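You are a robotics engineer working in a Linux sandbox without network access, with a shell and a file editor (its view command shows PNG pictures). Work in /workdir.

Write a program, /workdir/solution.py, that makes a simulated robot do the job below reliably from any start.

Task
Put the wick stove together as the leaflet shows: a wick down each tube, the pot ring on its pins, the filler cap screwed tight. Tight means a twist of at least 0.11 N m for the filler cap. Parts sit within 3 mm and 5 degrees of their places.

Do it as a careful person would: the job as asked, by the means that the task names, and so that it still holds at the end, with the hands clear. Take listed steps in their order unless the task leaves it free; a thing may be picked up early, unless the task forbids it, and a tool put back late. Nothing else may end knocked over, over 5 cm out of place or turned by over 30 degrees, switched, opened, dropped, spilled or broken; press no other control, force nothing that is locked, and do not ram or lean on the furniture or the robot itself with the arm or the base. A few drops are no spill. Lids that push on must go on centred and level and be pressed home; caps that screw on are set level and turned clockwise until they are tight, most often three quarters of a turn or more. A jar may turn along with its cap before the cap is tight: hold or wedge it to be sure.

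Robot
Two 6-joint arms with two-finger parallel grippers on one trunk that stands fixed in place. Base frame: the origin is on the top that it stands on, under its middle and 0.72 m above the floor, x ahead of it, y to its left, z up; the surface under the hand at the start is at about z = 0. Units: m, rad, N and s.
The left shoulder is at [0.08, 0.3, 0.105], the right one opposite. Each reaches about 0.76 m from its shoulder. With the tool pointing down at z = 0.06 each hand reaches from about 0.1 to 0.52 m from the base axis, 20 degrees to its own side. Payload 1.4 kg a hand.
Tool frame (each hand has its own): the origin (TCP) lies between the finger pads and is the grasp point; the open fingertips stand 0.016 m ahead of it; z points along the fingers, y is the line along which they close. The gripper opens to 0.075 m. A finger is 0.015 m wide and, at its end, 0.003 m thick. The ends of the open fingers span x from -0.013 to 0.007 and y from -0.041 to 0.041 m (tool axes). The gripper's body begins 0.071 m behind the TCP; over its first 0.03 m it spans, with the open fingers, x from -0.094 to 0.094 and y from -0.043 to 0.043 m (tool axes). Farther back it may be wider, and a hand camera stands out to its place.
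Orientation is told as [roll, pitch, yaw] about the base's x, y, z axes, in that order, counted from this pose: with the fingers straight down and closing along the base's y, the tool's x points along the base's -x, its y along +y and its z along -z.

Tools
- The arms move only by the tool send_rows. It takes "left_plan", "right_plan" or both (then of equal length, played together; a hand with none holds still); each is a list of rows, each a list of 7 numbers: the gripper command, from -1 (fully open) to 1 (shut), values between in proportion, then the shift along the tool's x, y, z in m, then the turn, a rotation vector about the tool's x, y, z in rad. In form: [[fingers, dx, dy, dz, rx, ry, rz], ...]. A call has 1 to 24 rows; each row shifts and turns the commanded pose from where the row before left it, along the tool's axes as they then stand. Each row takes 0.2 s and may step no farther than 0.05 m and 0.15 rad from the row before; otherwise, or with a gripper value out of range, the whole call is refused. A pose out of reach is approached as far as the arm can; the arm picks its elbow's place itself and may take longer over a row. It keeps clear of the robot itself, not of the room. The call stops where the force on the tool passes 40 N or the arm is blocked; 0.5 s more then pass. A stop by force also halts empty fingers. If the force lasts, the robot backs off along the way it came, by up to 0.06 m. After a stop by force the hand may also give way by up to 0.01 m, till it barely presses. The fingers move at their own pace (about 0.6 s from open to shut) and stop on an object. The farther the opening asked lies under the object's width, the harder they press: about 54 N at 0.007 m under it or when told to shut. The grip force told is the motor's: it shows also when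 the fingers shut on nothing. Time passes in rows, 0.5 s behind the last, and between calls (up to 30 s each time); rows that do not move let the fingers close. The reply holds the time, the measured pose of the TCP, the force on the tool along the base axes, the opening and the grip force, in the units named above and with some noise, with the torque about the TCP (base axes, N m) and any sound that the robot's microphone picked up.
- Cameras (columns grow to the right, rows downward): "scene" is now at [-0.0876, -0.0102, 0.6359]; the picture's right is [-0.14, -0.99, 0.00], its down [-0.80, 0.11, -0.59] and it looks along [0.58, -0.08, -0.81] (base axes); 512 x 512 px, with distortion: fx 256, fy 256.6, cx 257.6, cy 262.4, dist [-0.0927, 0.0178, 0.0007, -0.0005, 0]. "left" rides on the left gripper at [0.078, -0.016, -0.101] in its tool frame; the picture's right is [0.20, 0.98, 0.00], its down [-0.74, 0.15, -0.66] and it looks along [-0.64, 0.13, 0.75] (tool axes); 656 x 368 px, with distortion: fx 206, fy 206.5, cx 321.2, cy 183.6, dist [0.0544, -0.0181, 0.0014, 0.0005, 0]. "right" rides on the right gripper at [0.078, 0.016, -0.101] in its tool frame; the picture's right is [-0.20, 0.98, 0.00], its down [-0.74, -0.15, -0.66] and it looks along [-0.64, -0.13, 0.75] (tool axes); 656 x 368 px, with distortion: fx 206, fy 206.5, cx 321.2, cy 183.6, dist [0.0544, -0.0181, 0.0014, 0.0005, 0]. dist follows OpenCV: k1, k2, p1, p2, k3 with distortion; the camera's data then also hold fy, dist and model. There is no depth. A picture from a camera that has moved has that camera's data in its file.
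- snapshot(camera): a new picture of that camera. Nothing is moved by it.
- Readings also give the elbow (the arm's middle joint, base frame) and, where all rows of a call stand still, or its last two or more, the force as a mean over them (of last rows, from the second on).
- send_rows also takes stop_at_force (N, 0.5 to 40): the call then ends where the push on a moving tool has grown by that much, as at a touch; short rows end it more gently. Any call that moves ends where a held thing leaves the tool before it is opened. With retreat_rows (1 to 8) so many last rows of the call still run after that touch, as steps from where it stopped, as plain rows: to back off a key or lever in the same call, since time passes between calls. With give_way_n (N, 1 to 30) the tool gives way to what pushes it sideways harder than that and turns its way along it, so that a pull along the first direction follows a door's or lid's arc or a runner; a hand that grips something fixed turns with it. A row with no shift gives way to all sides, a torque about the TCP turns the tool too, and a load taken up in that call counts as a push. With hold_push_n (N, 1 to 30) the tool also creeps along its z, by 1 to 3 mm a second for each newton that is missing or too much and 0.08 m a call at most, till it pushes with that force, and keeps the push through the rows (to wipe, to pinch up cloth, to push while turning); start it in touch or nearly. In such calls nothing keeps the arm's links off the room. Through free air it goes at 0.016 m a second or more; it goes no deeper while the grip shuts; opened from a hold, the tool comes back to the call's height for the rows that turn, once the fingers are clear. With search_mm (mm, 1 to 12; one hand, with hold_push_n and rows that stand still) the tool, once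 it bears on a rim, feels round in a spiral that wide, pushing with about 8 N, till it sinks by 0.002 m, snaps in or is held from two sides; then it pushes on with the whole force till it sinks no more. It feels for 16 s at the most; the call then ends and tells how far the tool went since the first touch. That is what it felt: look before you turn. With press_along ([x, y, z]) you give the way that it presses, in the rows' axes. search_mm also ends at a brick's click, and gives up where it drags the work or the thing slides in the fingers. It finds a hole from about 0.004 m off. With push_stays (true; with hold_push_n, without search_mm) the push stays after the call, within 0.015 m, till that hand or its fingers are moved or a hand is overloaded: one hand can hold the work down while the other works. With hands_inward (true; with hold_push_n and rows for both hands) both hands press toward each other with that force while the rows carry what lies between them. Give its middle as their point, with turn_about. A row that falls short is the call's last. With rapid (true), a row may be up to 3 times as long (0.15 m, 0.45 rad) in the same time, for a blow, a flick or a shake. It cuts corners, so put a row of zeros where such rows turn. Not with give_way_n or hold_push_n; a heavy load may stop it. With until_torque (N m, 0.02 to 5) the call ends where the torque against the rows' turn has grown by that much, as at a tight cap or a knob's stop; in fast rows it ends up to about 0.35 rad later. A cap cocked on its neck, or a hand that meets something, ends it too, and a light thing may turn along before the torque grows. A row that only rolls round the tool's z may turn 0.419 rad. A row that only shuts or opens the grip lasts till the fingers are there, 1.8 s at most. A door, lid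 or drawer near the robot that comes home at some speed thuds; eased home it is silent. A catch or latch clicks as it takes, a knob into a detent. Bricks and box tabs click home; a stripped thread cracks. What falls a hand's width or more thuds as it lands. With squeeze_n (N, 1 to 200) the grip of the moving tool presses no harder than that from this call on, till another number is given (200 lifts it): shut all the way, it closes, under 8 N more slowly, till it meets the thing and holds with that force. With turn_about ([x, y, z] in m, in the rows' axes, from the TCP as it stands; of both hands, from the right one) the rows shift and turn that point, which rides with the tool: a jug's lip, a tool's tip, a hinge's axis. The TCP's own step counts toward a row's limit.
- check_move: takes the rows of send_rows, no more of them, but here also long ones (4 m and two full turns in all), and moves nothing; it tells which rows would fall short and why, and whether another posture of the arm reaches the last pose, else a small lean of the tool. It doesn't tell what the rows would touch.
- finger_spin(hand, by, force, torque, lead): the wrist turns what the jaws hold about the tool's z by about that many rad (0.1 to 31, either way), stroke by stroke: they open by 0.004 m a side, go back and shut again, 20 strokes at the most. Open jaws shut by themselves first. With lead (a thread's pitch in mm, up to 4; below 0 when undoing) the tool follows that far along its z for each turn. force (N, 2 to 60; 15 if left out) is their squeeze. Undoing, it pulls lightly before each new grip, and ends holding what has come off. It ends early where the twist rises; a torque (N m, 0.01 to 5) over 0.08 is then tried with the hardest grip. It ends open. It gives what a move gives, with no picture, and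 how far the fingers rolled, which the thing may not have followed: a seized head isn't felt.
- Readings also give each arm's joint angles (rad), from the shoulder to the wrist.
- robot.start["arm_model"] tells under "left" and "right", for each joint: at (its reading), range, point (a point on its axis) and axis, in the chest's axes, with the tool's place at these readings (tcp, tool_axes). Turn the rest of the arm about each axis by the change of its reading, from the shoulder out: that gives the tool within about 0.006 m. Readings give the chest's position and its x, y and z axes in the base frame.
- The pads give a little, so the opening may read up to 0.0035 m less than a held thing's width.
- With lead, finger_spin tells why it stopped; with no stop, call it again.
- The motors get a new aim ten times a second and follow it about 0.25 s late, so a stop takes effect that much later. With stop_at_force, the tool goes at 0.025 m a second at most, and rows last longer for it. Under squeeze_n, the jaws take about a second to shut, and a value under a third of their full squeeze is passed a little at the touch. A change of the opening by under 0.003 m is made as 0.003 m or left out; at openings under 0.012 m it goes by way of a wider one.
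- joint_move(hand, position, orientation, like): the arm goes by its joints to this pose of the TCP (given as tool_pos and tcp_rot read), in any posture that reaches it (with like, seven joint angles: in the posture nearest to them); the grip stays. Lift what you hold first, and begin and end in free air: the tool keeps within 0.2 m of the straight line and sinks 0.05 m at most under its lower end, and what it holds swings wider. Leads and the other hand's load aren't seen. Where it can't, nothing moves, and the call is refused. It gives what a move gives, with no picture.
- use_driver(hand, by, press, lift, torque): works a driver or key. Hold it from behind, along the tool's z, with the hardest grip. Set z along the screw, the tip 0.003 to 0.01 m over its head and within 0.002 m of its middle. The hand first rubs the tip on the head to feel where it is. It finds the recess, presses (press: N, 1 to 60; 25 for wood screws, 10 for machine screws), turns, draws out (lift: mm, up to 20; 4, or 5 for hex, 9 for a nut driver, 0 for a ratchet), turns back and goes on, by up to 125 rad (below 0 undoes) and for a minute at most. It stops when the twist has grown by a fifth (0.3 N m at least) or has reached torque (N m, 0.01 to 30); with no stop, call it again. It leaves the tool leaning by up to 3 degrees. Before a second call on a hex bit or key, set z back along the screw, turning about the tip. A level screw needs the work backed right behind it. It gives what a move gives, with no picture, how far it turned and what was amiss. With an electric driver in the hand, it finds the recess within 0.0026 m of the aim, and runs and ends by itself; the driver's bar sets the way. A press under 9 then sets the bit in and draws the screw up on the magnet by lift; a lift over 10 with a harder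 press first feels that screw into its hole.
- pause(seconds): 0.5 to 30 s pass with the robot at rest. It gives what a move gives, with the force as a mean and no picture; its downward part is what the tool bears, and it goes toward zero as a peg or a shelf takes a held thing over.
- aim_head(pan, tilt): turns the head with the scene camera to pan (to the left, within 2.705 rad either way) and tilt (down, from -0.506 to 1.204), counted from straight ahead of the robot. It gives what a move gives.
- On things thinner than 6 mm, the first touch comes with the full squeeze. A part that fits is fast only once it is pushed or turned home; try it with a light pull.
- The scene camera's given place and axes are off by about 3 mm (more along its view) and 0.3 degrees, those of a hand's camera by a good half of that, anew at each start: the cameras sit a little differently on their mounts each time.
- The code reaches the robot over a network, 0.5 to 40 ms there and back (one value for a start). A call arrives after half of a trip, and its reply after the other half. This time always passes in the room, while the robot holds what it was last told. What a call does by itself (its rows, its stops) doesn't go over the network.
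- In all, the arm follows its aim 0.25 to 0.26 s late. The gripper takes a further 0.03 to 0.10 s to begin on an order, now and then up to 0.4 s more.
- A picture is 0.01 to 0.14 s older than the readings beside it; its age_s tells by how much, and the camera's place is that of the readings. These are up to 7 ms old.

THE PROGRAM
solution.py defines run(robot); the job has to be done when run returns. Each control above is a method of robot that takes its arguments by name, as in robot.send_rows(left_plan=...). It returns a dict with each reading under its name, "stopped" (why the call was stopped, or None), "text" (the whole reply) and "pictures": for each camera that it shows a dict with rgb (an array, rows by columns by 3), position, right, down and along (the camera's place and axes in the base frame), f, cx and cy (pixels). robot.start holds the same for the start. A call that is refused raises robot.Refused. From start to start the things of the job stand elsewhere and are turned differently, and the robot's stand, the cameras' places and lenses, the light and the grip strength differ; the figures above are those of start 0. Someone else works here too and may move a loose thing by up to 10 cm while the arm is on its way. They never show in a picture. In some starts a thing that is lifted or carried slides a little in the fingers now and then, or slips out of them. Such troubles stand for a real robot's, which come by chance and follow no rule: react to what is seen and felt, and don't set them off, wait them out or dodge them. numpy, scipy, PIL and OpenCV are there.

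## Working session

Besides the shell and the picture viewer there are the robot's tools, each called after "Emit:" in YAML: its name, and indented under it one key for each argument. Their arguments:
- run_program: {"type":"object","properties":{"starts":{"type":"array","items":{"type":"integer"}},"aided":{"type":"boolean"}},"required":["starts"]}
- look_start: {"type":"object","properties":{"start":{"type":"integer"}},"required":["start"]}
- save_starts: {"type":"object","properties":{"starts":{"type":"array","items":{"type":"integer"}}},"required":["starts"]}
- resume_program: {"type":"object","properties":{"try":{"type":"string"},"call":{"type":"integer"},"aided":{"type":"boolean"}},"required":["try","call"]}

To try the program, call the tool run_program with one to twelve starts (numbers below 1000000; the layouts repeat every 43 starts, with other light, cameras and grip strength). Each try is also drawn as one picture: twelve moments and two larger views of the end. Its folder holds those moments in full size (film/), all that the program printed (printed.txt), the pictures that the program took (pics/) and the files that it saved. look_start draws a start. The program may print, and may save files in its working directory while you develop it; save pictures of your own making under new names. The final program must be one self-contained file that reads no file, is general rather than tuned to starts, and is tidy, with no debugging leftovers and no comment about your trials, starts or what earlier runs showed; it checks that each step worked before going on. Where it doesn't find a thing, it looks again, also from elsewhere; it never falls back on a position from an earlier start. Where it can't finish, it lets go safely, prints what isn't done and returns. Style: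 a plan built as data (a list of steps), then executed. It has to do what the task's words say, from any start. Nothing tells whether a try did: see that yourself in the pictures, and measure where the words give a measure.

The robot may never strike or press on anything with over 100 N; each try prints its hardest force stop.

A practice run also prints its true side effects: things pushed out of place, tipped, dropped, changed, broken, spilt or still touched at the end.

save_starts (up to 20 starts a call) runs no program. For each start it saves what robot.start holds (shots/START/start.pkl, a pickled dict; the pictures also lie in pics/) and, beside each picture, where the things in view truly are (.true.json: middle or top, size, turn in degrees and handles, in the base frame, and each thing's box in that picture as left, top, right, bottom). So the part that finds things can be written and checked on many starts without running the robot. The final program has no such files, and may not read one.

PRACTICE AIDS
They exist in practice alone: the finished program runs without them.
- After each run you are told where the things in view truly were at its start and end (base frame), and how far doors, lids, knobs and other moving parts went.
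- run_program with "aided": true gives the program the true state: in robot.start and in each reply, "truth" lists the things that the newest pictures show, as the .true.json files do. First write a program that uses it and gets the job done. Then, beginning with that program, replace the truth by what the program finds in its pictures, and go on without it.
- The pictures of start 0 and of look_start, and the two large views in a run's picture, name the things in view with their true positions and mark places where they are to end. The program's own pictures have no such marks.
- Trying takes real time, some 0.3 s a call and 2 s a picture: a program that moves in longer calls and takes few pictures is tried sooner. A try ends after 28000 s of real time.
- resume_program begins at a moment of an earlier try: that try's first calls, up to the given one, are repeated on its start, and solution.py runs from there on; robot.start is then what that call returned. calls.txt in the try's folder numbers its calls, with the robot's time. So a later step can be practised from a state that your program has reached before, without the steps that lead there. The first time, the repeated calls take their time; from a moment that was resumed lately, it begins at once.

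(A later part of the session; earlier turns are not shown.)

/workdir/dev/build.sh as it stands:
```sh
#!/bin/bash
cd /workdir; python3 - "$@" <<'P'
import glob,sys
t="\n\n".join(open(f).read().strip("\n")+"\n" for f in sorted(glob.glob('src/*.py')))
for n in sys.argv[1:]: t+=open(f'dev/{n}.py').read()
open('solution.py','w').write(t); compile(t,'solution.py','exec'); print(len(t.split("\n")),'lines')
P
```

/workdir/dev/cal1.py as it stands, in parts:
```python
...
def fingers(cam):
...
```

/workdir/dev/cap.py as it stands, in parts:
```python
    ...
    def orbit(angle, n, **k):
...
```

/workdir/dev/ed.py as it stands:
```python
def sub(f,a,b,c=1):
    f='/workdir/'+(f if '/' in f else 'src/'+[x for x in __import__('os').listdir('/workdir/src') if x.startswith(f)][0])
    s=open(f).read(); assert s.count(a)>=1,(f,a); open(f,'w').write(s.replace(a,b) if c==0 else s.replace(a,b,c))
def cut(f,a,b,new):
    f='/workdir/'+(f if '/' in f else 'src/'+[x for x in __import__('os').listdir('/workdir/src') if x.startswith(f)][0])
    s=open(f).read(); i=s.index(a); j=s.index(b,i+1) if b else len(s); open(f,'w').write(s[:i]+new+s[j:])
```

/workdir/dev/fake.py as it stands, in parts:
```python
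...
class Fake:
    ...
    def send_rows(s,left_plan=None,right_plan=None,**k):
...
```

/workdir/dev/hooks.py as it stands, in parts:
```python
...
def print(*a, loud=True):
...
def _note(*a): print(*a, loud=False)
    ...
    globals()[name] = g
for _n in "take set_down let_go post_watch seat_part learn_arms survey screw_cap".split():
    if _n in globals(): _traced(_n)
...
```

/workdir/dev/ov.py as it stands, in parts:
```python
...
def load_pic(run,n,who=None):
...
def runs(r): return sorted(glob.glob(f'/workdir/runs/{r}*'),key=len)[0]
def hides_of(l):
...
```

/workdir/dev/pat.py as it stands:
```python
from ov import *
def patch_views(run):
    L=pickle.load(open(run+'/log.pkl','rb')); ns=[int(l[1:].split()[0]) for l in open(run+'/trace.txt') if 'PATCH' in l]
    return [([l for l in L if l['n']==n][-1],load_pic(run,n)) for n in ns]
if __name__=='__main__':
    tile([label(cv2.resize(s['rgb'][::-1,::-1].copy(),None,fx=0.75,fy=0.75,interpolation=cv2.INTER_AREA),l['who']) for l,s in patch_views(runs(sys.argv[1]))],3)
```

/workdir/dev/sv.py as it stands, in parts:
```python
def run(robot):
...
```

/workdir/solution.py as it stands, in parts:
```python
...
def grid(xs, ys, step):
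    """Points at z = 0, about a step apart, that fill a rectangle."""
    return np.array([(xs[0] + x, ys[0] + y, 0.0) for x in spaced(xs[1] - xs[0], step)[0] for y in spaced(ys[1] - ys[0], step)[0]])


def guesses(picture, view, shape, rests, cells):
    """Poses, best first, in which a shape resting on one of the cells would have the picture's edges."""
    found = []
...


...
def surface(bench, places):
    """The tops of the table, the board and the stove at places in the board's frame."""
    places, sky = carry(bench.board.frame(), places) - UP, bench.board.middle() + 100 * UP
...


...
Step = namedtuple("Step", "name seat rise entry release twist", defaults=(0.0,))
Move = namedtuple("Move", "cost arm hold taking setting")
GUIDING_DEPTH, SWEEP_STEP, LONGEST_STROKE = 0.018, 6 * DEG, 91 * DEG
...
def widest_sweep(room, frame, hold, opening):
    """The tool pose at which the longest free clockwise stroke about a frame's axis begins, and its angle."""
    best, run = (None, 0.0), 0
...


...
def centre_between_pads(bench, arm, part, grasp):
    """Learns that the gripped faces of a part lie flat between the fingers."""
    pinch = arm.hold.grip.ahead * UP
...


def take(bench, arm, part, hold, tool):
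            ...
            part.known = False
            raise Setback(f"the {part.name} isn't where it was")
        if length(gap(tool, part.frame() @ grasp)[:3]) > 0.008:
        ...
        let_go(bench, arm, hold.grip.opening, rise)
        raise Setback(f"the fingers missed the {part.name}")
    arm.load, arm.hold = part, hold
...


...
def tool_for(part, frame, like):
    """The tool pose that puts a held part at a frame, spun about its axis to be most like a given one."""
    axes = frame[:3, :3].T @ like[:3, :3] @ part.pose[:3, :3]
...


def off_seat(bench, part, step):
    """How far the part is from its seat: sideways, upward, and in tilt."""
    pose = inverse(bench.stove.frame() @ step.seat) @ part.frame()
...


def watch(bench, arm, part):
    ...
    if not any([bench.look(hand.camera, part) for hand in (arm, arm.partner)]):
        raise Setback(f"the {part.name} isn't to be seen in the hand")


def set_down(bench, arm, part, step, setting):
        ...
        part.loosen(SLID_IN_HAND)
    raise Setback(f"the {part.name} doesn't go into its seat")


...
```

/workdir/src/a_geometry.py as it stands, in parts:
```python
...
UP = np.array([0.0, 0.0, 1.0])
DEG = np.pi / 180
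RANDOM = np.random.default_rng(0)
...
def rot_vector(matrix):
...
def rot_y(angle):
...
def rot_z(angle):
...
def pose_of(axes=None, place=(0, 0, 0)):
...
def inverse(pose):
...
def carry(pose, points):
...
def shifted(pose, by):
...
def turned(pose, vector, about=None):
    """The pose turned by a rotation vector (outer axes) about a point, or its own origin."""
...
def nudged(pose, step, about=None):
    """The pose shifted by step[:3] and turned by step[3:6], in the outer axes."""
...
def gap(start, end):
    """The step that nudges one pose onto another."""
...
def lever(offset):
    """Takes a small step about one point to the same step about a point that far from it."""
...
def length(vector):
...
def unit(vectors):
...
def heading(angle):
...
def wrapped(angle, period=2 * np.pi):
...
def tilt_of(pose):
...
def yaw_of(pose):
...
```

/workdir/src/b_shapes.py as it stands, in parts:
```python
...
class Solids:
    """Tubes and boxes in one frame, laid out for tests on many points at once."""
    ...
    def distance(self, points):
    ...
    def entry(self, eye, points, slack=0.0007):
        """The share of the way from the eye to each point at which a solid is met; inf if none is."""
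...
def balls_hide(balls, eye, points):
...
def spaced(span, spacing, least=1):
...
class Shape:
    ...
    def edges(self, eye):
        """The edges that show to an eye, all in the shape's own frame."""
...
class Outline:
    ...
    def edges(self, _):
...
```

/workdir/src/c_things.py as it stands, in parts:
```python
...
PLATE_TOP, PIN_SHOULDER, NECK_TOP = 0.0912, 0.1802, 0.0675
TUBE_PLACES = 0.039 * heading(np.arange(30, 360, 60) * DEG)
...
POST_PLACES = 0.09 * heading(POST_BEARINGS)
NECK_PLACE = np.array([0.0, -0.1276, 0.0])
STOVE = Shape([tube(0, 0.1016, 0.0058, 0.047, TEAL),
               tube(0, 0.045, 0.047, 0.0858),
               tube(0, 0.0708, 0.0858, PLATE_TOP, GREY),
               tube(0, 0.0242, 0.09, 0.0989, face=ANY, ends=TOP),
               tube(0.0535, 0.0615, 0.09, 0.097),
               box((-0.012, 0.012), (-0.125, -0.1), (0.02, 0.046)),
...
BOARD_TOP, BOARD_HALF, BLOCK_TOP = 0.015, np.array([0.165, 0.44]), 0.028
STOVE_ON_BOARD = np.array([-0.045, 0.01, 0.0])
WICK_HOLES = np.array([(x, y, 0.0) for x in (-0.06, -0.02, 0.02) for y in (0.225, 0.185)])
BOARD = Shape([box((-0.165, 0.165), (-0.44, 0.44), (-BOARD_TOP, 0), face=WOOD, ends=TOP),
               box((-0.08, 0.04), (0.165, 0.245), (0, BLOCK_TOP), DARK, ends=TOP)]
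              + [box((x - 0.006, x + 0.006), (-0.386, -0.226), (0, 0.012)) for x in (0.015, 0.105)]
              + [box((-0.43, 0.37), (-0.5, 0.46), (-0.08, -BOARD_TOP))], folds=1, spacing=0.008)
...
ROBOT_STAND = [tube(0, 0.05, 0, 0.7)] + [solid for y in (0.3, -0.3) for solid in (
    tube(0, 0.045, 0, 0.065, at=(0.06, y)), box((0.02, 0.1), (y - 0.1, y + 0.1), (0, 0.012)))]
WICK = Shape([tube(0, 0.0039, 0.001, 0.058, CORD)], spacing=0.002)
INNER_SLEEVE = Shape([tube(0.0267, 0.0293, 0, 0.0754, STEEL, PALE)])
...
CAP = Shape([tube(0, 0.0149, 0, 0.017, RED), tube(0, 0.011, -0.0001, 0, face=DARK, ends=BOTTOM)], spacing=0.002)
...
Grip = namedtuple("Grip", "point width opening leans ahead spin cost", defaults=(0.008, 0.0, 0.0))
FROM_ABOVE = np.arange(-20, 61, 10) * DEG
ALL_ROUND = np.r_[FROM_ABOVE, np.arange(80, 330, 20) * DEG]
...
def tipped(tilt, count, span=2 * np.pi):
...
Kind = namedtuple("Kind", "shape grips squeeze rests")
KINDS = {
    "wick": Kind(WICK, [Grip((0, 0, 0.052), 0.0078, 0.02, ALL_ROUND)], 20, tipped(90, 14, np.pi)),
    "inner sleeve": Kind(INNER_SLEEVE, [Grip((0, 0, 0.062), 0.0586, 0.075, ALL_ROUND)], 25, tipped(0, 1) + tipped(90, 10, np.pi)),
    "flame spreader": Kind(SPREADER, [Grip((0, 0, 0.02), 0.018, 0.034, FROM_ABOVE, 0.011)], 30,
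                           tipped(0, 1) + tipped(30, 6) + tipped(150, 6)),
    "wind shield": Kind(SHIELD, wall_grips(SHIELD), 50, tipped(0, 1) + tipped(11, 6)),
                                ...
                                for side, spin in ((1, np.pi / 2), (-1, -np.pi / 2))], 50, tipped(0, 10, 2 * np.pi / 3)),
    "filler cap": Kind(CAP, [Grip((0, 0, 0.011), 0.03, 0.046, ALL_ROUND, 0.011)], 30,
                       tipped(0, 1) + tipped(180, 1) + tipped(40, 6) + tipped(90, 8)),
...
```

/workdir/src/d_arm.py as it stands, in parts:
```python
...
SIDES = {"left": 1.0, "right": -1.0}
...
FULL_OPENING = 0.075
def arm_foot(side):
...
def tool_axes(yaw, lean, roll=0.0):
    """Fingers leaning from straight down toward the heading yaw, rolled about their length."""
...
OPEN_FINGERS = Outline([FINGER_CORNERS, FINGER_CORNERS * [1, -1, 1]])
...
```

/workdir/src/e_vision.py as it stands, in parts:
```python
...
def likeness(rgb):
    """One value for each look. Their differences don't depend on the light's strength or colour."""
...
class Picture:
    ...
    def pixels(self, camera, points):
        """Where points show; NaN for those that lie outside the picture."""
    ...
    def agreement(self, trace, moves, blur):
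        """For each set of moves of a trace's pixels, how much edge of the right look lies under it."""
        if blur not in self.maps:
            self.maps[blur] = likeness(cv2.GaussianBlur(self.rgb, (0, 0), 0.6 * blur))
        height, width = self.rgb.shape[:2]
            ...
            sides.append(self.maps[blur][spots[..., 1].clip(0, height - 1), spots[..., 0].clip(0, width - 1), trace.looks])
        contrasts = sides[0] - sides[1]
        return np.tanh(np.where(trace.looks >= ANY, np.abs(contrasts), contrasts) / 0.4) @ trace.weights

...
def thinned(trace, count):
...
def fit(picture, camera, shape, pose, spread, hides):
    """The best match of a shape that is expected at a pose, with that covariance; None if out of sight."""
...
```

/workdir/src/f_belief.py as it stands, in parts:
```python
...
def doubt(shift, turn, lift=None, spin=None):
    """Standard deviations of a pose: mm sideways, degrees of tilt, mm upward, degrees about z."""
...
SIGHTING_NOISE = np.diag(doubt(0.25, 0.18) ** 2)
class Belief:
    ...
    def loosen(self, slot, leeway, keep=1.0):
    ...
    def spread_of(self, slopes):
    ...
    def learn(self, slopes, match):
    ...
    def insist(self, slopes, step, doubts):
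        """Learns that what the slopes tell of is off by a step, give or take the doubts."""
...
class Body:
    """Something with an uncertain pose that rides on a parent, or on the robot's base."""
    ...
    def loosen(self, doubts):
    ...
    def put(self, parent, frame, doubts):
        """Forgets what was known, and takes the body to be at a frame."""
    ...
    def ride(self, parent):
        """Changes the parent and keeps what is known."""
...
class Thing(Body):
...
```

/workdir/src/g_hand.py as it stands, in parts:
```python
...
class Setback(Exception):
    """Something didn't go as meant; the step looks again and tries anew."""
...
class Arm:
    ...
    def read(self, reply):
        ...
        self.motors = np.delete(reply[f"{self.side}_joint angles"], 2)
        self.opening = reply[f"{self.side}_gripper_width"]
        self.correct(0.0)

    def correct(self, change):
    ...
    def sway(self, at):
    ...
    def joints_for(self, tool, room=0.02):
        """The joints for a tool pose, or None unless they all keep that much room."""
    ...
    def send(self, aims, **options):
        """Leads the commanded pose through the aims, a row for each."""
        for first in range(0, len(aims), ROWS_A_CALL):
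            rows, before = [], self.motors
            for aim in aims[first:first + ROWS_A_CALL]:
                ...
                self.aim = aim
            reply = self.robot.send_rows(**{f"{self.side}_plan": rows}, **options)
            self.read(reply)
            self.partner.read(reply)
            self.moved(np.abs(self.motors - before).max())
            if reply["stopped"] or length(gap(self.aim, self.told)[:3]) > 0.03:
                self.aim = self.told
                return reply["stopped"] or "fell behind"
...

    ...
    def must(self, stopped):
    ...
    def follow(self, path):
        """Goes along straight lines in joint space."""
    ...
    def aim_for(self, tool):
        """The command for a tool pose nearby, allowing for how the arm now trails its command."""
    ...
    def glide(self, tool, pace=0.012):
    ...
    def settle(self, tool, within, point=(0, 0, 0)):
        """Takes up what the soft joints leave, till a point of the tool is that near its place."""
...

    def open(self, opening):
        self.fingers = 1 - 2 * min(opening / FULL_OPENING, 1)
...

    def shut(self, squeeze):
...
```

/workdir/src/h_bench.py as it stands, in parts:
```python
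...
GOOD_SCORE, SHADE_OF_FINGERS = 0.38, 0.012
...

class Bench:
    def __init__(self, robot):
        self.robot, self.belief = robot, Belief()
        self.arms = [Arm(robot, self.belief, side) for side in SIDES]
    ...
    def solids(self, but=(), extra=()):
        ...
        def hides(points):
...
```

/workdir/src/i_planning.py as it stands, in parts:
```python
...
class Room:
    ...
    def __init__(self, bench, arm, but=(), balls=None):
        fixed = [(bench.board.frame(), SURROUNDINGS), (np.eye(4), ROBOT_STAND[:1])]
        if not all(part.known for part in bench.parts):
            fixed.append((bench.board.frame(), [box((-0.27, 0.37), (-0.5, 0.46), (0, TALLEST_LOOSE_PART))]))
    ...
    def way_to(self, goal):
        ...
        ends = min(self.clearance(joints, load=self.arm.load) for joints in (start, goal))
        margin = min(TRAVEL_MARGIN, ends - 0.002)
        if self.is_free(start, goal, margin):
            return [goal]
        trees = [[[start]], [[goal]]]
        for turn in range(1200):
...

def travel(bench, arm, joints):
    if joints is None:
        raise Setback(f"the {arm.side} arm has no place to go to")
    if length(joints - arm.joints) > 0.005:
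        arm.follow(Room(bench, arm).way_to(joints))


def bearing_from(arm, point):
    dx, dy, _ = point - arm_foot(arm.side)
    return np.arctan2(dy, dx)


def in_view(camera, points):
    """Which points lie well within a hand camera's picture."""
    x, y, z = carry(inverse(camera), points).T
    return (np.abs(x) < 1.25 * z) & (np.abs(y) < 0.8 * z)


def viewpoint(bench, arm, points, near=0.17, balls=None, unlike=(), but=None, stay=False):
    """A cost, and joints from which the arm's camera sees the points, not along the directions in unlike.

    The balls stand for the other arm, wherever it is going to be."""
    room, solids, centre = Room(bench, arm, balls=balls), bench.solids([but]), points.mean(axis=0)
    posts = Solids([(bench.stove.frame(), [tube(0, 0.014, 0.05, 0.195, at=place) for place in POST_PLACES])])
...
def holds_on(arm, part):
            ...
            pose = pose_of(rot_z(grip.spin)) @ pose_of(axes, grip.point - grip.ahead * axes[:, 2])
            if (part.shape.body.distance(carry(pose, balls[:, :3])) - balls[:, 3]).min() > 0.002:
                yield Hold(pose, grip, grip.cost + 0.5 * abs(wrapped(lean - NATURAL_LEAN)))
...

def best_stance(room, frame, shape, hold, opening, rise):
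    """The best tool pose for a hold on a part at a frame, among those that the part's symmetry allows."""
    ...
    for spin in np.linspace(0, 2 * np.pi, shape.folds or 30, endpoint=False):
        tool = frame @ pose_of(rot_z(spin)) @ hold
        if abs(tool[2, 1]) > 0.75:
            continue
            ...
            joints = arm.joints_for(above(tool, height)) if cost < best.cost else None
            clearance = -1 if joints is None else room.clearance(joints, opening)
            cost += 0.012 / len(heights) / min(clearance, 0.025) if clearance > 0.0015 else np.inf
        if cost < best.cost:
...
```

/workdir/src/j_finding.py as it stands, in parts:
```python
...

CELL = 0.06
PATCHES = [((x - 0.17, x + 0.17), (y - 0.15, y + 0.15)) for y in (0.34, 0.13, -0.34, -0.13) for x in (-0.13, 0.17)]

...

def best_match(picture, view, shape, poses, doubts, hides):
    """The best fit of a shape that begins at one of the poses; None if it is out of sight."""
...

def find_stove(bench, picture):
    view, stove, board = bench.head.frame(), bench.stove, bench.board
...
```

```bash
cd /workdir/dev && cat > t.py <<'E'
from ed import *
sub('e_','likeness(cv2.GaussianBlur(self.rgb, (0, 0), 0.6 * blur))','likeness(cv2.GaussianBlur(self.rgb, (0, 0), 0.6 * blur)).astype(np.float16)')
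sub('e_','contrasts = sides[0] - sides[1]','contrasts = np.subtract(*sides, dtype=np.float32)')
cut('j_','def best_match','def find_stove','''def matches_near(look, shape, poses, doubts):
    """The fits of a shape that begin at each of the poses, best first."""
    matches = []
    for pose in poses:
        for share in (1, 0.4):
            leeway = lever(-pose[:3, :3] @ shape.middle) * doubts * share
            match = fit(look.picture, look.view, shape, pose, leeway @ leeway.T, look.hides)
            pose = match.pose if match else pose
        matches.append(match)
    return sorted(filter(None, matches), key=lambda match: -match.evidence)


def cross_check(looks, shape, pose):
    """Refines a pose in one look after another, and sums up how well they bear it out."""
    leeway = lever(-pose[:3, :3] @ shape.middle) * doubt(6, 7)
    spread, evidence, witnesses = leeway @ leeway.T, 0.0, 0
    for look in looks:
        noise = lever(pose[:3, 3]) @ look.spread @ lever(pose[:3, 3]).T + 4 * SIGHTING_NOISE
        match = fit(look.picture, look.view, shape, pose, spread + noise, look.hides)
        if match is None:
            continue
        evidence += match.evidence
        if match.score > GOOD_SCORE:
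            pose = nudged(pose, spread @ match.pull)
            spread = spread - spread @ np.linalg.solve(np.eye(6) + match.firmness @ (spread + noise), match.firmness) @ spread
            witnesses += match.score > CLEAR_SCORE and match.extent > 12
    return Candidate(evidence, witnesses, pose)


def candidates(looks, kind, cells, solids):
    """Poses, best first, in which a kind of part shows in the looks and rests on the solids."""
    shape, leads, found = kind.shape, [], []
    for look in looks:
        if kind.shape not in look.leads:
            near = cells[np.linalg.norm(cells - look.view[:3, 3], axis=1) < look.range]
            near = near[~np.isnan(look.picture.pixels(look.view, near + 0.02 * UP)[:, 0]) & ~look.hides(near + 0.03 * UP)]
            poses = guesses(look.picture, look.view, shape, kind.rests, near)
            look.leads[shape] = matches_near(look, shape, poses[:8], doubt(5, 8, 6))[:3]
        leads += [(match, look) for match in look.leads[shape] if match.score > GOOD_SCORE]
    for match, first in sorted(leads, key=lambda lead: -lead[0].evidence)[:12]:
        others = sorted(looks, key=lambda look: (look is not first, length(look.view[:3, 3] - match.pose[:3, 3])))
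        found.append(cross_check(others, shape, match.pose))
    return sorted((candidate for candidate in found if abs(solids.distance(carry(candidate.pose, shape.hull)).min()) < 0.007),
                  key=lambda candidate: -candidate.evidence)


''')
sub('j_','CELL = 0.06\n','Candidate = namedtuple("Candidate", "evidence witnesses pose")\nCELL, CLEAR_SCORE = 0.06, 0.48\n')
sub('h_','''

class Bench:''','''
# A picture with its camera's pose, that pose's spread about the origin, a test for what is hidden from it,
# how far it is searched, and the matches that were found in it for each shape.
Look = namedtuple("Look", "picture view spread hides range leads")


class Bench:''')
E
python3 t.py && cat > t5.py <<'E'
from pat import *
from multiprocessing import Pool
def one(run):
    out=[]; L=pickle.load(open(run+'/log.pkl','rb')); T={}; looks=[]
    ns=sorted({l['n'] for l in L if l['n']>0}); fr=dict(L[-1]['all'])
    for j,n in enumerate(ns):
        l=[l for l in L if l['n']==n][-1]; T.update({o['name']:o for o in l['truth']})
        if j<8 and j%4<2: continue
        view=fr['board']@inverse(dict(l['all'])['board'])@l['cam']; lv=lever(-view[:3,3])*doubt(0.8,0.2)
        looks.append(Look(Picture(load_pic(run,n)),view,lv@lv.T,hides_of(dict(l,name='x')),0.45 if j>8 else 0,{}))
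    placed=[(fr['stove'],STOVE.solids),(fr['board'],BOARD.solids)]; S=Solids(placed)
    pl=carry(fr['board'],grid((-0.3,0.36),(-0.5,0.46),CELL))-UP; sky=fr['board'][:3,3]+100*UP; sh=S.entry(sky,pl); cells=(sky+sh[:,None]*(pl-sky))[sh<1]
    S=Solids(placed+[(np.eye(4),ROBOT_STAND)])
    for name,kind in KINDS.items():
        if name=='wick' or (len(sys.argv)>2 and sys.argv[2] not in name): continue
        t=time.time(); C=candidates(looks,kind,cells,S); o=T[name]; tc=np.array(o['centre'])+carry(fr['stove'],[0,-0.021,0.096])-T['stove tank']['centre']
        err=lambda c:length(carry(c.pose,kind.shape.middle+([0,0.009,0] if name=='pot ring' else 0))-tc)
        f=lambda c:f"{c.evidence:.0f}/{c.witnesses} e{err(c)*1000:.0f} t{tilt_of(c.pose)/DEG:.0f}"
        out.append(f"{name[:8]:8} {run[-2:]} t{o['tilt']:<3} {time.time()-t:.0f}s | "+' | '.join(map(f,C[:1]+[c for c in C[1:] if length(gap(c.pose,C[0].pose)[:3])>0.015 and name!='pot ring' or err(c)>0.03][:2])))
    return out
if __name__=='__main__':
    print('\n'.join(sorted(sum(Pool(2).map(one,sorted(glob.glob(f'/workdir/runs/{sys.argv[1]}*'))),[]))))
E
export OMP_NUM_THREADS=1 OPENBLAS_NUM_THREADS=1; time python3 t5.py 020
```

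```text
filler c 12 t0   10s | 35/3 e1 t38 | -11/0 e598 t79 | -20/0 e363 t41
filler c 16 t39  9s | 25/2 e2 t37 | -28/1 e310 t85
filler c 36 t40  9s | 110/7 e2 t41 | 41/4 e2 t92 | 39/3 e2 t92
filler c 39 t0   8s | 41/2 e1 t3 | -12/0 e194 t97 | -17/0 e557 t80
filler c t1 t180 8s | 132/6 e1 t178 | 96/6 e2 t4 | 74/6 e3 t15
filler c t6 t89  8s | 69/4 e3 t90 | 41/3 e3 t50 | 40/3 e3 t50
flame sp 12 t21  9s | 72/5 e2 t21 | 48/5 e7 t155
flame sp 16 t26  10s | 31/1 e9 t152 | 30/1 e11 t154 | -23/0 e332 t146
flame sp 36 t34  9s | 50/2 e3 t32 | -43/0 e618 t22
flame sp 39 t36  10s | 83/3 e1 t36 | 40/2 e10 t142
flame sp t1 t0   9s | 150/6 e3 t1 | 128/6 e11 t178 | 127/6 e11 t178
flame sp t6 t0   10s | 80/6 e3 t3 | 66/7 e10 t177 | -24/0 e325 t152
inner sl 12 t0   11s | 244/9 e1 t0 | -3/1 e309 t82 | -40/1 e269 t89
inner sl 16 t0   11s | 179/9 e1 t0 | -34/0 e26 t88 | -42/1 e158 t15
inner sl 36 t0   14s | 143/6 e1 t0 | 8/1 e414 t75 | 1/0 e428 t102
inner sl 39 t0   11s | 191/7 e1 t0 | 28/2 e476 t99 | 7/1 e162 t89
inner sl t1 t90  10s | 46/2 e1 t90 | -19/1 e439 t90 | -46/0 e438 t99
inner sl t6 t90  12s | 19/1 e207 t90 | 2/1 e166 t90 | 0/0 e216 t88
outer sl 12 t17  18s | 251/7 e0 t17 | -11/2 e33 t64 | -21/2 e18 t86
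outer sl 16 t0   16s | 22/1 e4 t96 | -84/1 e156 t3 | -110/0 e498 t24
outer sl 36 t0   19s | 311/7 e1 t0 | -60/0 e264 t90 | -66/1 e655 t95
outer sl 39 t0   15s | 334/8 e2 t0 | -6/0 e628 t89 | -88/1 e613 t104
outer sl t1 t15  17s | 257/6 e0 t15 | -1/2 e20 t66 | -5/1 e13 t92
outer sl t6 t0   15s | 231/5 e1 t0 | -43/1 e37 t91 | -68/1 e307 t49
pot ring 12 t0   17s | 468/9 e1 t0
pot ring 16 t0   17s | 518/8 e16 t0
pot ring 36 t0   18s | 392/9 e1 t0
pot ring 39 t0   14s | 421/9 e1 t0
pot ring t1 t0   16s | 459/9 e1 t0
pot ring t6 t0   16s | 590/10 e1 t0
wind shi 12 t12  13s | 228/5 e2 t12 | -120/0 e430 t23 | -144/1 e505 t23
wind shi 16 t0   12s | 292/8 e2 t0 | -124/0 e430 t0
wind shi 36 t0   13s | 242/7 e1 t0 | -64/1 e247 t1
wind shi 39 t11  15s | 258/6 e1 t11 | 33/1 e19 t11 | -87/1 e295 t2
wind shi t1 t0   13s | 357/4 e0 t0
wind shi t6 t11  13s | 157/4 e1 t11 | -40/0 e352 t6 | -58/1 e339 t3
real	3m53.695s
user	7m5.582s
sys	0m1.010s
```

```bash
cd /workdir/dev && cat > t.py <<'E'
from pat import *
def foot_sign(picture, view, pose, hides):
    wall=INNER_SLEEVE.solids[0]; e=carry(inverse(pose),view[:3,3]); P=0.00583
    zs=np.arange(-0.029,0.0291,0.0005)
    A,Z=np.meshgrid(np.arctan2(e[1],e[0])+np.linspace(-0.7,0.7,60),zs+wall.half[2])
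    uv=picture.pixels(view,carry(pose,wall.half[1]*heading(A)+Z[...,None]*UP)).astype(np.float32)
    if np.isnan(uv).any(): return None
    g=np.log(cv2.remap(picture.rgb,uv,None,cv2.INTER_CUBIC).mean(-1).clip(0)+8)
    v=np.abs(g-cv2.blur(g,(9,1))).mean(1); v=v/v.mean()-1
    c=np.mean(v*np.exp(2j*np.pi*zs/P)); return c
for run in sorted(glob.glob('/workdir/runs/020*'))+[runs('017_start3'),runs('017_start5')]:
    L=pickle.load(open(run+'/log.pkl','rb')); out=[]; seen=set()
    for l in L:
        if l['n']==0 or l['n'] in seen or l['who']=='scene' or l['n']>60: continue
        o=[o for o in l['truth'] if o['name']=='inner sleeve']; tk=[o for o in l['truth'] if o['name']=='stove tank']
        if not o or not tk: continue
        seen.add(l['n']); o=o[0]; c=np.array(o['centre'])+carry(dict(l['all'])['stove'],[0,-0.021,0.096])-tk[0]['centre']
        if length(c-l['cam'][:3,3])>0.4: continue
        ax=rot_y(o['tilt']*DEG if o['tilt']>45 else 0); pose=pose_of(ax,c-ax@INNER_SLEEVE.middle); pic=Picture(load_pic(run,l['n']))
        l=dict(l,name='x',all=[a for a in l['all'] if a[0]!='inner sleeve']); lv=lever(-ax@INNER_SLEEVE.middle)*doubt(1.5,2); hides=hides_of(l)
        m=fit(pic,l['cam'],INNER_SLEEVE,pose,lv@lv.T,hides)
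        if m and m.score>0.48 and m.extent>40:
            s=foot_sign(pic,l['cam'],m.pose,hides)
            if s is not None: out.append(f"d{length(c-l['cam'][:3,3])*100:.0f}:{abs(s):.2f}@{np.angle(s)/DEG:.0f}")
    print(run[-11:],o['tilt'] if isinstance(o,dict) else '',' '.join(out))
E
python3 t.py
```

```text
/020_start1 90 
020_start12 0 d30:0.17@67 d26:0.37@57
020_start16 0 d31:0.09@1
020_start36 0 d33:0.07@21 d36:0.35@35
020_start39 0 d33:0.07@83 d33:0.02@97 d39:0.01@-81 d32:0.17@48
/020_start6 90 
/017_start3 0 d18:0.48@77 d17:0.53@73 d23:0.47@14 d23:0.48@14 d23:0.48@38 d24:0.46@-14
/017_start5 0 d18:0.49@81 d16:0.55@70 d15:0.54@50 d23:0.32@3 d23:0.36@35 d23:0.37@19 d23:0.36@-61
```

```bash
cd /workdir && cat > src/h_bench.py <<'E'
# ======================================================================================
# The bench: all that is known of the scene, and the looks that keep it up to date.
# ======================================================================================

GOOD_SCORE, SHADE_OF_FINGERS = 0.38, 0.012
SHIFTED, PUSHED = doubt(10, 6, 4), doubt(8, 0, 0, 5)
SLID_IN_HAND = np.array([0.003, 0.0003, 0.004, 1.5 * DEG, 8 * DEG, 1.5 * DEG])


class Bench:
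    def __init__(self, robot):
        self.robot, self.belief = robot, Belief()
        self.arms = [Arm(robot, self.belief, side) for side in SIDES]
        self.arms[0].partner, self.arms[1].partner = self.arms[::-1]
        self.head = Body(self.belief, None, Picture(robot.start["pictures"]["scene"]).told, doubt(3.5, 0.35))
        self.board, self.stove = Thing(self.belief, "board", BOARD), Thing(self.belief, "stove", STOVE)
        self.parts = [Thing(self.belief, name, kind.shape, kind)
                      for name, kind in KINDS.items() for _ in range(len(TUBE_PLACES) if name == "wick" else 1)]
        self.searching = True

    def things(self, but=()):
        return [thing for thing in (self.stove, self.board, *self.parts) if thing.known and thing not in but]

    def solids(self, but=(), extra=()):
        return Solids([(thing.frame(), thing.shape.solids) for thing in self.things(but)]
                      + [(np.eye(4), ROBOT_STAND[1:]), *extra])

    def screen(self, camera, things):
        """A test for the points of some things that the arms or other things hide from a camera."""
        eye, solids = camera.frame()[:3, 3], self.solids(things)
        balls = np.vstack([arm.balls() for arm in self.arms])
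        balls = balls[np.linalg.norm(balls[:, :3] - eye, axis=1) > balls[:, 3] + 0.015] + [0, 0, 0, 0.0015]
        pinches = [thing.parent.pinch() for thing in things if thing.held()]

        def hides(points):
            shaded = [np.linalg.norm(points - pinch, axis=1) < SHADE_OF_FINGERS for pinch in pinches]
            return np.any([solids.entry(eye, points) < 1, balls_hide(balls, eye, points), *shaded], axis=0)
        return hides

    def shoot(self, camera):
        name = "scene" if camera is self.head else camera.parent.side
        return Picture(self.robot.snapshot(camera=name)["pictures"][name])

    def sight_fingers(self, picture, arm):
        """Learns from the open fingers how the hand's camera sits on its mount."""
        slopes = arm.sway(arm.tool[:3, 3]) - arm.camera.sway(arm.tool[:3, 3])
        match = fit(picture, arm.camera.frame(), OPEN_FINGERS, arm.tool, self.belief.spread_of(slopes), None)
        if match and match.score > 0.55:
            self.belief.learn(slopes, match)

    def sight(self, picture, camera, thing, slack=None):
        """Matches a thing and learns from it: True if it is there, False if not, None if it is out of sight.

        With a slack, the thing may have moved by about that much since it was last seen."""
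        view, frame, hides = camera.frame(), thing.frame(), self.screen(camera, [thing])
        slopes = thing.sway(frame[:3, 3]) - camera.sway(frame[:3, 3])
        match = fit(picture, view, thing.shape, frame, self.belief.spread_of(slopes), hides)
        if match is None:
            return None
        if slack is not None:
            own = slopes[:, thing.slot] @ thing.leeway(slack)
            moved = fit(picture, view, thing.shape, frame, self.belief.spread_of(slopes) + own @ own.T, hides)
            if moved and moved.score > max(GOOD_SCORE, match.score + 0.08) and moved.evidence > match.evidence + 2:
                thing.loosen(slack)
                match = moved
        if match.score < GOOD_SCORE:
            return False
        self.belief.learn(slopes, match)
        return True

    def look(self, camera):
        """Takes a picture and learns from the fingers, the stove and the board in it."""
        picture = self.shoot(camera)
        if camera is not self.head and camera.parent.opening > FULL_OPENING - 0.0004:
            self.sight_fingers(picture, camera.parent)
        self.stove.loosen(doubt(0.1, 0, 0, 0.05))
        self.sight(picture, camera, self.stove, PUSHED)
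        self.sight(picture, camera, self.board)
        return picture

    def sees(self, camera, part):
        slack = SHIFTED if not part.held() else SLID_IN_HAND if part.parent is camera.parent else None
        return self.sight(self.look(camera), camera, part, slack)


class Look:
    """A picture that is kept for a search, with its camera's pose as seen from the board."""

    def __init__(self, bench, camera, picture, sought):
        self.picture, self.board, self.close = picture, bench.board, camera is not bench.head
        self.from_board = inverse(bench.board.frame()) @ camera.frame()
        slopes = bench.board.sway(np.zeros(3)) - camera.sway(np.zeros(3))
        self.spread = slopes @ bench.belief.spread @ slopes.T
        self.hides = bench.screen(camera, sought)
        self.leads = {}

    @property
    def view(self):
        return self.board.frame() @ self.from_board

    def shows(self, points):
        near = np.linalg.norm(points - self.view[:3, 3], axis=1) < (0.43 if self.close else np.inf)
        return near & ~np.isnan(self.picture.pixels(self.view, points)[:, 0]) & ~self.hides(points)
E
cat > src/j_finding.py <<'E'
# ======================================================================================
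# Finding things: a shape is tried all over a picture, and its best places in other pictures.
# ======================================================================================

Candidate = namedtuple("Candidate", "evidence witnesses pose")
CELL, CLEAR_SCORE, MOST_LOOKS = 0.06, 0.47, 22
STOVE_AREA, AREA_ROUND_BOARD = ((0.15, 0.57), (-0.3, 0.3)), ((-0.3, 0.36), (-0.5, 0.46))


def grid(xs, ys, step):
    """Points at z = 0, about a step apart, that fill a rectangle."""
    xs, ys = (low + spaced(high - low, step)[0] for low, high in (xs, ys))
    return np.array([(x, y, 0.0) for x in xs for y in ys])


def surface(bench, places):
    """The tops of the table, the board and the stove at places in the board's frame."""
    places, sky = carry(bench.board.frame(), places) - UP, bench.board.middle() + 100 * UP
    shares = bench.solids(bench.parts).entry(sky, places)
    return sky + shares[shares < 1, None] * (places[shares < 1] - sky)


def resting(shape, axes, place):
    """The pose in which a shape has its middle over a place and its lowest point on it."""
    return pose_of(axes, place - axes @ shape.middle * [1, 1, 0] - (shape.hull @ axes[2]).min() * UP)


def guesses(look, shape, rests, cells):
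    """Poses, best first, in which a shape resting on one of the cells would have the picture's edges."""
    found, view = [], look.view
    shifts = grid((-CELL / 2, CELL / 2), (-CELL / 2, CELL / 2), 0.004)
    for cell in cells[look.shows(cells + 0.025 * UP)]:
        for axes in rests:
            pose = resting(shape, axes, cell)
            trace = look.picture.trace(view, shape, pose)
            if trace.weights.sum() > 5:
                few = thinned(trace, 60)
                moves = (shifts @ few.slopes[..., :3].reshape(-1, 3).T).reshape(len(shifts), -1, 2)
                scores = look.picture.agreement(few, moves, 2.5) * np.sqrt(trace.weights.sum())
                found.append((scores.max(), shifted(pose, shifts[scores.argmax()])))
    return [pose for _, pose in sorted(found, key=lambda guess: -guess[0])[:8]]


def matches_near(look, shape, poses, doubts):
    """The good fits of a shape that begin at the poses, best first."""
    matches = []
    for pose in poses:
        for share in (1, 0.4):
            leeway = lever(-pose[:3, :3] @ shape.middle) * doubts * share
            match = fit(look.picture, look.view, shape, pose, leeway @ leeway.T, look.hides)
            pose = match.pose if match else pose
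        if match and match.score > GOOD_SCORE:
            matches.append(match)
    return sorted(matches, key=lambda match: -match.evidence)


def cross_check(looks, shape, pose, doubts):
    """Refines a pose in one look after another, and sums up how well they bear it out."""
    leeway = lever(-pose[:3, :3] @ shape.middle) * doubts
    spread, evidence, witnesses = leeway @ leeway.T, 0.0, 0
    for look in looks:
        noise = lever(pose[:3, 3]) @ look.spread @ lever(pose[:3, 3]).T + 4 * SIGHTING_NOISE
        match = fit(look.picture, look.view, shape, pose, spread + noise, look.hides)
        if match is None:
            continue
        evidence += match.evidence
        if match.score > GOOD_SCORE:
            pose = nudged(pose, spread @ match.pull)
            spread = spread - spread @ np.linalg.solve(np.eye(6) + match.firmness @ (spread + noise), match.firmness) @ spread
            witnesses += look.close and match.score > CLEAR_SCORE and match.extent > 8
    return Candidate(evidence, witnesses, pose)


def best_candidate(bench, part, looks, cells, expected):
    """Where the looks best show a part: at one of the expected poses, or resting on something."""
    shape, solids, leads = part.shape, bench.solids([part]), []
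    for look in looks:
        if part not in look.leads:
            look.leads[part] = matches_near(look, shape, guesses(look, shape, part.kind.rests, cells), doubt(5, 8, 6))[:3]
        leads += [(match, look) for match in look.leads[part]]
    found = [cross_check(looks[::-1], shape, pose, doubt(2, 3)) for pose in expected]
    for match, first in sorted(leads, key=lambda lead: -lead[0].evidence)[:9]:
        others = sorted(looks, key=lambda look: (look is not first, length(look.view[:3, 3] - match.pose[:3, 3])))
        candidate = cross_check(others, shape, match.pose, doubt(6, 7))
        if abs(solids.distance(carry(candidate.pose, shape.hull)).min()) < 0.006:
            found.append(candidate._replace(evidence=0.9 * candidate.evidence))
    return max(found, key=lambda candidate: candidate.evidence, default=Candidate(0, 0, None))


def right_way_round(bench, part, pose):
    """A plain tube looks alike from both ends. Lying, its foot is taken to point back to where it stood."""
    if len(part.shape.solids) > 1:
        return pose
    middle = carry(pose, part.shape.middle)
    last = part.frame()[:3, 2] if part.known else (middle - bench.board.middle()) / BOARD_HALF[[0, 1, 0]] ** 2
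    return pose if pose[:3, 2] @ (UP + 0.5 * unit(last)) > 0 else turned(pose, np.pi * pose[:3, 0], middle)


def look_at(bench, points, sought, unlike=(), arms=None, near=0.2):
    """Has the hand that can do it best look at the points. Gives the look and its direction."""
    arm, (_, joints) = min(((arm, viewpoint(bench, arm, points, near, unlike=unlike, but=sought)) for arm in arms or bench.arms),
                           key=lambda choice: choice[1][0])
    travel(bench, arm, joints)
    look = Look(bench, arm.camera, bench.look(arm.camera), sought)
    return look, unit(points.mean(axis=0) - look.view[:3, 3])


def least_seen(cells, looks, aims, places):
    """The cells round the one that most needs a look, the more so near the places; None if none does."""
    need = 0.3 ** sum(look.shows(cells + 0.02 * UP) for look in looks if look.close) * np.ones(len(cells))
    for place, _ in aims:
        need *= np.where(np.linalg.norm(cells - place, axis=1) < 0.11, 0.3, 1)
    need *= (need > 0.1) * (0.2 + sum(np.exp(-np.linalg.norm(cells - place, axis=1) / 0.1) for place in places))
    together = np.linalg.norm(cells[:, None] - cells, axis=2) < 0.11
    chosen = together[(together @ need).argmax()] & (need > 0)
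    return cells[chosen] + 0.02 * UP if chosen.any() else None


def search(bench, parts, looks, seats):
    cells, aims = surface(bench, grid(*AREA_ROUND_BOARD, CELL)), []
    for _ in range(MOST_LOOKS):
        points = None
        for part in list(parts):
            best = best_candidate(bench, part, looks, cells, [part.frame()] * part.known + seats)
            hull = None if best.pose is None else carry(best.pose, part.shape.hull)
            if best.witnesses >= 2 and best.evidence > 8:
                part.put(bench.board, right_way_round(bench, part, best.pose), doubt(1.5, 2))
                part.known = True
                parts.remove(part)
            elif points is None and (best.evidence > 4 or (part.known and not looks)):
                points = hull if sum(length(place - hull.mean(axis=0)) < 0.04 for place, _ in aims) < 3 else None
        if not parts:
            return
        if points is None and all(look.close for look in looks):
            looks.append(Look(bench, bench.head, bench.look(bench.head), parts))
            continue
        if points is None:
            points = least_seen(cells, looks, aims, [part.middle() for part in parts if part.known])
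        if points is None:
            return
        centre = points.mean(axis=0)
        look, ray = look_at(bench, points, parts, [ray for place, ray in aims if length(place - centre) < 0.06])
        looks.append(look)
        aims.append((centre, ray))


def find(bench, parts, looks=(), seats=()):
    """Looks about, with the hands kept high, till each part has shown clearly in two of their pictures."""
    missing, bench.searching = list(parts), True
    try:
        search(bench, missing, list(looks), list(seats))
    finally:
        bench.searching = False
    for part in missing:
        part.known = False


def find_stove(bench):
    """Finds the stove in a picture of the scene, and at first also the board that it stands on."""
    stove, board = bench.stove, bench.board
    look = Look(bench, bench.head, bench.shoot(bench.head), [stove, *bench.parts])
    poses = guesses(look, STOVE, tipped(0, 18), grid(*STOVE_AREA, CELL) + BOARD_TOP * UP)
    matches = matches_near(look, STOVE, poses, doubt(5, 0, 1, 8))
    if not matches or matches[0].score < CLEAR_SCORE:
        raise Setback("the stove isn't to be seen")
    pose = pose_of(rot_z(yaw_of(matches[0].pose)), [*matches[0].pose[:2, 3], BOARD_TOP])
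    stove.put(None, pose, doubt(8, 0.02, 0.3, 3))
    if not board.known:
        board.put(None, pose @ pose_of(None, -STOVE_ON_BOARD), doubt(10, 0.02, 0.3, 3))
    stove.known = board.known = True
    for thing in (stove, board):
        bench.sight(look.picture, bench.head, thing)


def survey(bench):
    """Finds everything. On the way each hand sees the stove from several sides, which shows how its readings are off."""
    if not bench.stove.known:
        for arm in bench.arms:
            arm.glide(turned(shifted(arm.tool, 0.06 * UP), [0, -0.25, 0]), pace=0.025)
        find_stove(bench)
    points = carry(bench.stove.frame(), np.r_[TUBE_PLACES + 1.02 * PLATE_TOP * UP, 0.9 * POST_PLACES + PIN_SHOULDER * UP])
    looks = []
    for arm in bench.arms:
        rays = []
        for near in (0.3, 0.26, 0.23, 0.21):
            look, ray = look_at(bench, points, [], rays, [arm], near)
            looks.append(look)
            rays.append(ray)
        park(bench, arm)
    for wick, hole in zip(bench.parts, WICK_HOLES):
        wick.put(bench.board, bench.board.frame() @ pose_of(None, hole), doubt(0.6, 1, 0.3, 0))
        wick.known = True
    looks = looks[2:4] + looks[6:] + [Look(bench, bench.head, bench.look(bench.head), [])]
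    find(bench, [part for part in bench.parts if not part.known], looks)
E
cat > dev/t.py <<'E'
from ed import *
sub('i_','''        if not all(part.known for part in bench.parts):''','''        if bench.searching:''')
sub('i_','''        margin = min(TRAVEL_MARGIN, ends - 0.002)
''','''        margin = min(TRAVEL_MARGIN, ends - 0.002)
        if margin < -0.008:
            raise Setback(f"the {self.arm.side} arm has no room")
''')
cut('i_','def travel(','def bearing_from','''def travel(bench, arm, joints):
    """Takes an arm to a posture; first straight up, if it is in a tight place."""
    if joints is None:
        raise Setback(f"the {arm.side} arm has no place to go to")
    room = Room(bench, arm)
    if room.clearance(arm.joints, load=arm.load) < 0.002:
        for tool in (shifted(arm.tool, height * UP) for height in np.arange(0.02, 0.15, 0.02)):
            higher = arm.joints_for(tool)
            if higher is not None and room.clearance(higher, load=arm.load) > 0.004:
                arm.glide(tool, 0.02)
                break
    if length(joints - arm.joints) > 0.005:
        arm.follow(room.way_to(joints))


def park(bench, arm):
    travel(bench, arm, arm.joints_for(pose_of(tool_axes(0, 0.45), arm_foot(arm.side) + [0.29, 0, 0.115])))


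''')
sub('i_','def viewpoint(bench, arm, points, near=0.17, balls=None, unlike=(), but=None, stay=False):','def viewpoint(bench, arm, points, near, balls=None, unlike=(), but=(), stay=False):')
sub('i_','bench.solids([but]), points.mean','bench.solids(but), points.mean')
sub('i_','if clearance > 0.0015 else','if clearance > 0.0005 else')
sub('g_','''        self.opening = reply[f"{self.side}_gripper_width"]
''','''        self.opening = reply[f"{self.side}_gripper_width"]
        self.twist = reply[f"{self.side}_wrist_torque"][2]
''')
sub('g_','''            reply = self.robot.send_rows(**{f"{self.side}_plan": rows}, **options)
''','''            try:
                reply = self.robot.send_rows(**{f"{self.side}_plan": rows}, **options)
            except self.robot.Refused as refusal:
                self.aim = begin
                raise Setback(f"the {self.side} arm refused: {refusal}")
''')
sub('g_','rows, before = [], self.motors','rows, begin, before = [], self.aim, self.motors')
sub('g_','''    def open(self, opening):''','''    def orbit(self, centre, angle, row, **options):
        """Turns the hand about the upright line through a point, by about so much in each row."""
        angles = np.linspace(0, angle, 2 + int(abs(angle) / row))[1:]
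        aims = [self.aim_for(turned(self.tool, share * UP, centre)) for share in angles]
        return self.send(aims + aims[-1:], **options)

    def grips(self):
        """Whether the shut fingers stand as far apart as what they are to hold."""
        return max(0.0005, self.hold.grip.width - 0.0045) < self.opening < self.hold.grip.width + 0.003

    def open(self, opening):''')
sub('c_','''Kind(WICK, [Grip((0, 0, 0.052), 0.0078, 0.02, ALL_ROUND)], 20, tipped(90, 14, np.pi)),''','''Kind(WICK, [Grip((0, 0, 0.052), 0.0078, 0.02, FROM_ABOVE), Grip((0, 0, 0.05), 0.0078, 0.02, ALL_ROUND, 0.0155, cost=1)],
                 20, tipped(90, 14, np.pi)),''')
sub('c_','''Kind(CAP, [Grip((0, 0, 0.011), 0.03, 0.046, ALL_ROUND, 0.011)], 30,''','''Kind(CAP, [Grip((0, 0, 0.011), 0.03, 0.046, ALL_ROUND, 0.011), Grip((0, 0, 0.007), 0.03, 0.046, ALL_ROUND, 0.011, cost=1)], 30,''')
sub('i_','''            if (part.shape.body.distance''','''            if (part.shape.body.distance''')
E
cd dev && python3 t.py && cd .. && cat > src/k_skills.py <<'E'
# ======================================================================================
# Choosing how a part is moved: straight to its seat, or by way of a free place on the board.
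# ======================================================================================

Move = namedtuple("Move", "cost arm hold taking setting")
NO_MOVE = Move(np.inf, None, None, None, None)
SWEEP_STEP, LONGEST_STROKE = 6 * DEG, 91 * DEG


def seat_of(bench, step, height=0.0):
    return bench.stove.frame() @ pose_of(None, step.seat + height * UP)


def rise_over(shape, frame, tool):
    return max(0.048, carry(frame, shape.hull)[:, 2].max() - tool[2, 3] + 0.04)


def widest_sweep(room, frame, hold):
    """The tool pose at which the longest free clockwise stroke about a frame's axis begins, and its angle."""
    best, run = (None, 0.0), 0
    tools = [frame @ pose_of(rot_z(spin)) @ hold.pose for spin in np.arange(0, 2 * np.pi, SWEEP_STEP)]
    free = [joints is not None and room.clearance(joints, hold.grip.opening) > 0.006
            for joints in (room.arm.joints_for(tool, 0.1) for tool in tools)]
    for tool, is_free in zip(tools * 2, free * 2):
        run = run + 1 if is_free else 0
        if best[1] < (run - 1) * SWEEP_STEP <= LONGEST_STROKE:
            best = tool, (run - 1) * SWEEP_STEP
    return best


def setting_stance(room, bench, part, step, hold):
    seat = seat_of(bench, step, step.release)
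    if not step.twist:
        return best_stance(room, seat, part.shape, hold, step.rise - step.release)
    tool, sweep = widest_sweep(room, seat, hold)
    fits = sweep > LONGEST_STROKE / 3 and room.arm.joints_for(above(tool, step.rise)) is not None
    return Stance(2 * LONGEST_STROKE / sweep, tool) if fits else NO_STANCE


def taking_stance(room, frame, shape, hold):
    return best_stance(room, frame, shape, hold, rise_over(shape, frame, frame @ hold.pose))


def seatings(bench, part, step):
    """The arms and holds, best first, with which a part can be put on its seat."""
    moves = []
    for arm in bench.arms:
        room = Room(bench, arm, [part], NO_BALLS)
        for hold in holds_on(arm, part):
            setting = setting_stance(room, bench, part, step, hold)
            if setting.cost < np.inf:
                moves.append(Move(hold.cost + setting.cost, arm, hold, None, setting.tool))
    return sorted(moves, key=lambda move: move.cost)


def best_move(bench, part, frame, moves):
    """The best of the seatings that can also take the part at a frame."""
    best, rooms = NO_MOVE, {arm: Room(bench, arm, [part], NO_BALLS) for arm in bench.arms}
    for move in moves:
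        if move.cost + 0.6 < best.cost:
            taking = taking_stance(rooms[move.arm], frame, part.shape, move.hold)
            if move.cost + taking.cost < best.cost:
                best = move._replace(cost=move.cost + taking.cost, taking=taking.tool)
    return best


def places_aside(bench, part):
    """Frames in which a part would rest steadily on a free place of the board."""
    others = bench.solids([part, bench.board], [(bench.board.frame(), BOARD.solids[1:-1])])
    spots = carry(bench.board.frame(), grid(*[(part.shape.size - half, half - part.shape.size) for half in BOARD_HALF], 0.035))
    spots = spots[others.distance(spots + 0.01 * UP) > part.shape.size + 0.015]
    upright = [axes for axes in part.kind.rests if axes[2, 2] > 0.999][:1]
    lying = tipped(90, 12) if any(abs(axes[2, 2]) < 0.001 for axes in part.kind.rests) else []
    return [[resting(part.shape, axes, spot) for spot in RANDOM.permutation(spots)[:30]] for axes in upright + lying]


def best_detour(bench, part, takings, moves):
    """The move, by one of the takings, to a free place from which the part is best brought on to its seat."""
    best, rooms = NO_MOVE, {arm: Room(bench, arm, [part], NO_BALLS) for arm in bench.arms}
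    for frames in places_aside(bench, part):
        for frame in frames[:30 if tilt_of(frames[0]) < 0.1 else 8]:
            stances = [(move, best_stance(rooms[move.arm], shifted(frame, 0.001 * UP), part.shape, move.hold, 0.05)) for move in takings]
            move, stance = min(stances, key=lambda pair: pair[0].cost + pair[1].cost, default=(NO_MOVE, NO_STANCE))
            cost = move.cost + stance.cost + 0.3 * tilt_of(frame)
            if cost + 1.5 < best.cost:
                cost += min(best_move(bench, part, frame, moves).cost, 20)
                if cost < best.cost:
                    best = move._replace(cost=cost, setting=stance.tool)
    return best


def takings_of(bench, part):
    """The best few ways in which either hand can take a part where it is."""
    moves = []
    for arm in bench.arms:
        room = Room(bench, arm, [part], NO_BALLS)
        for hold in holds_on(arm, part):
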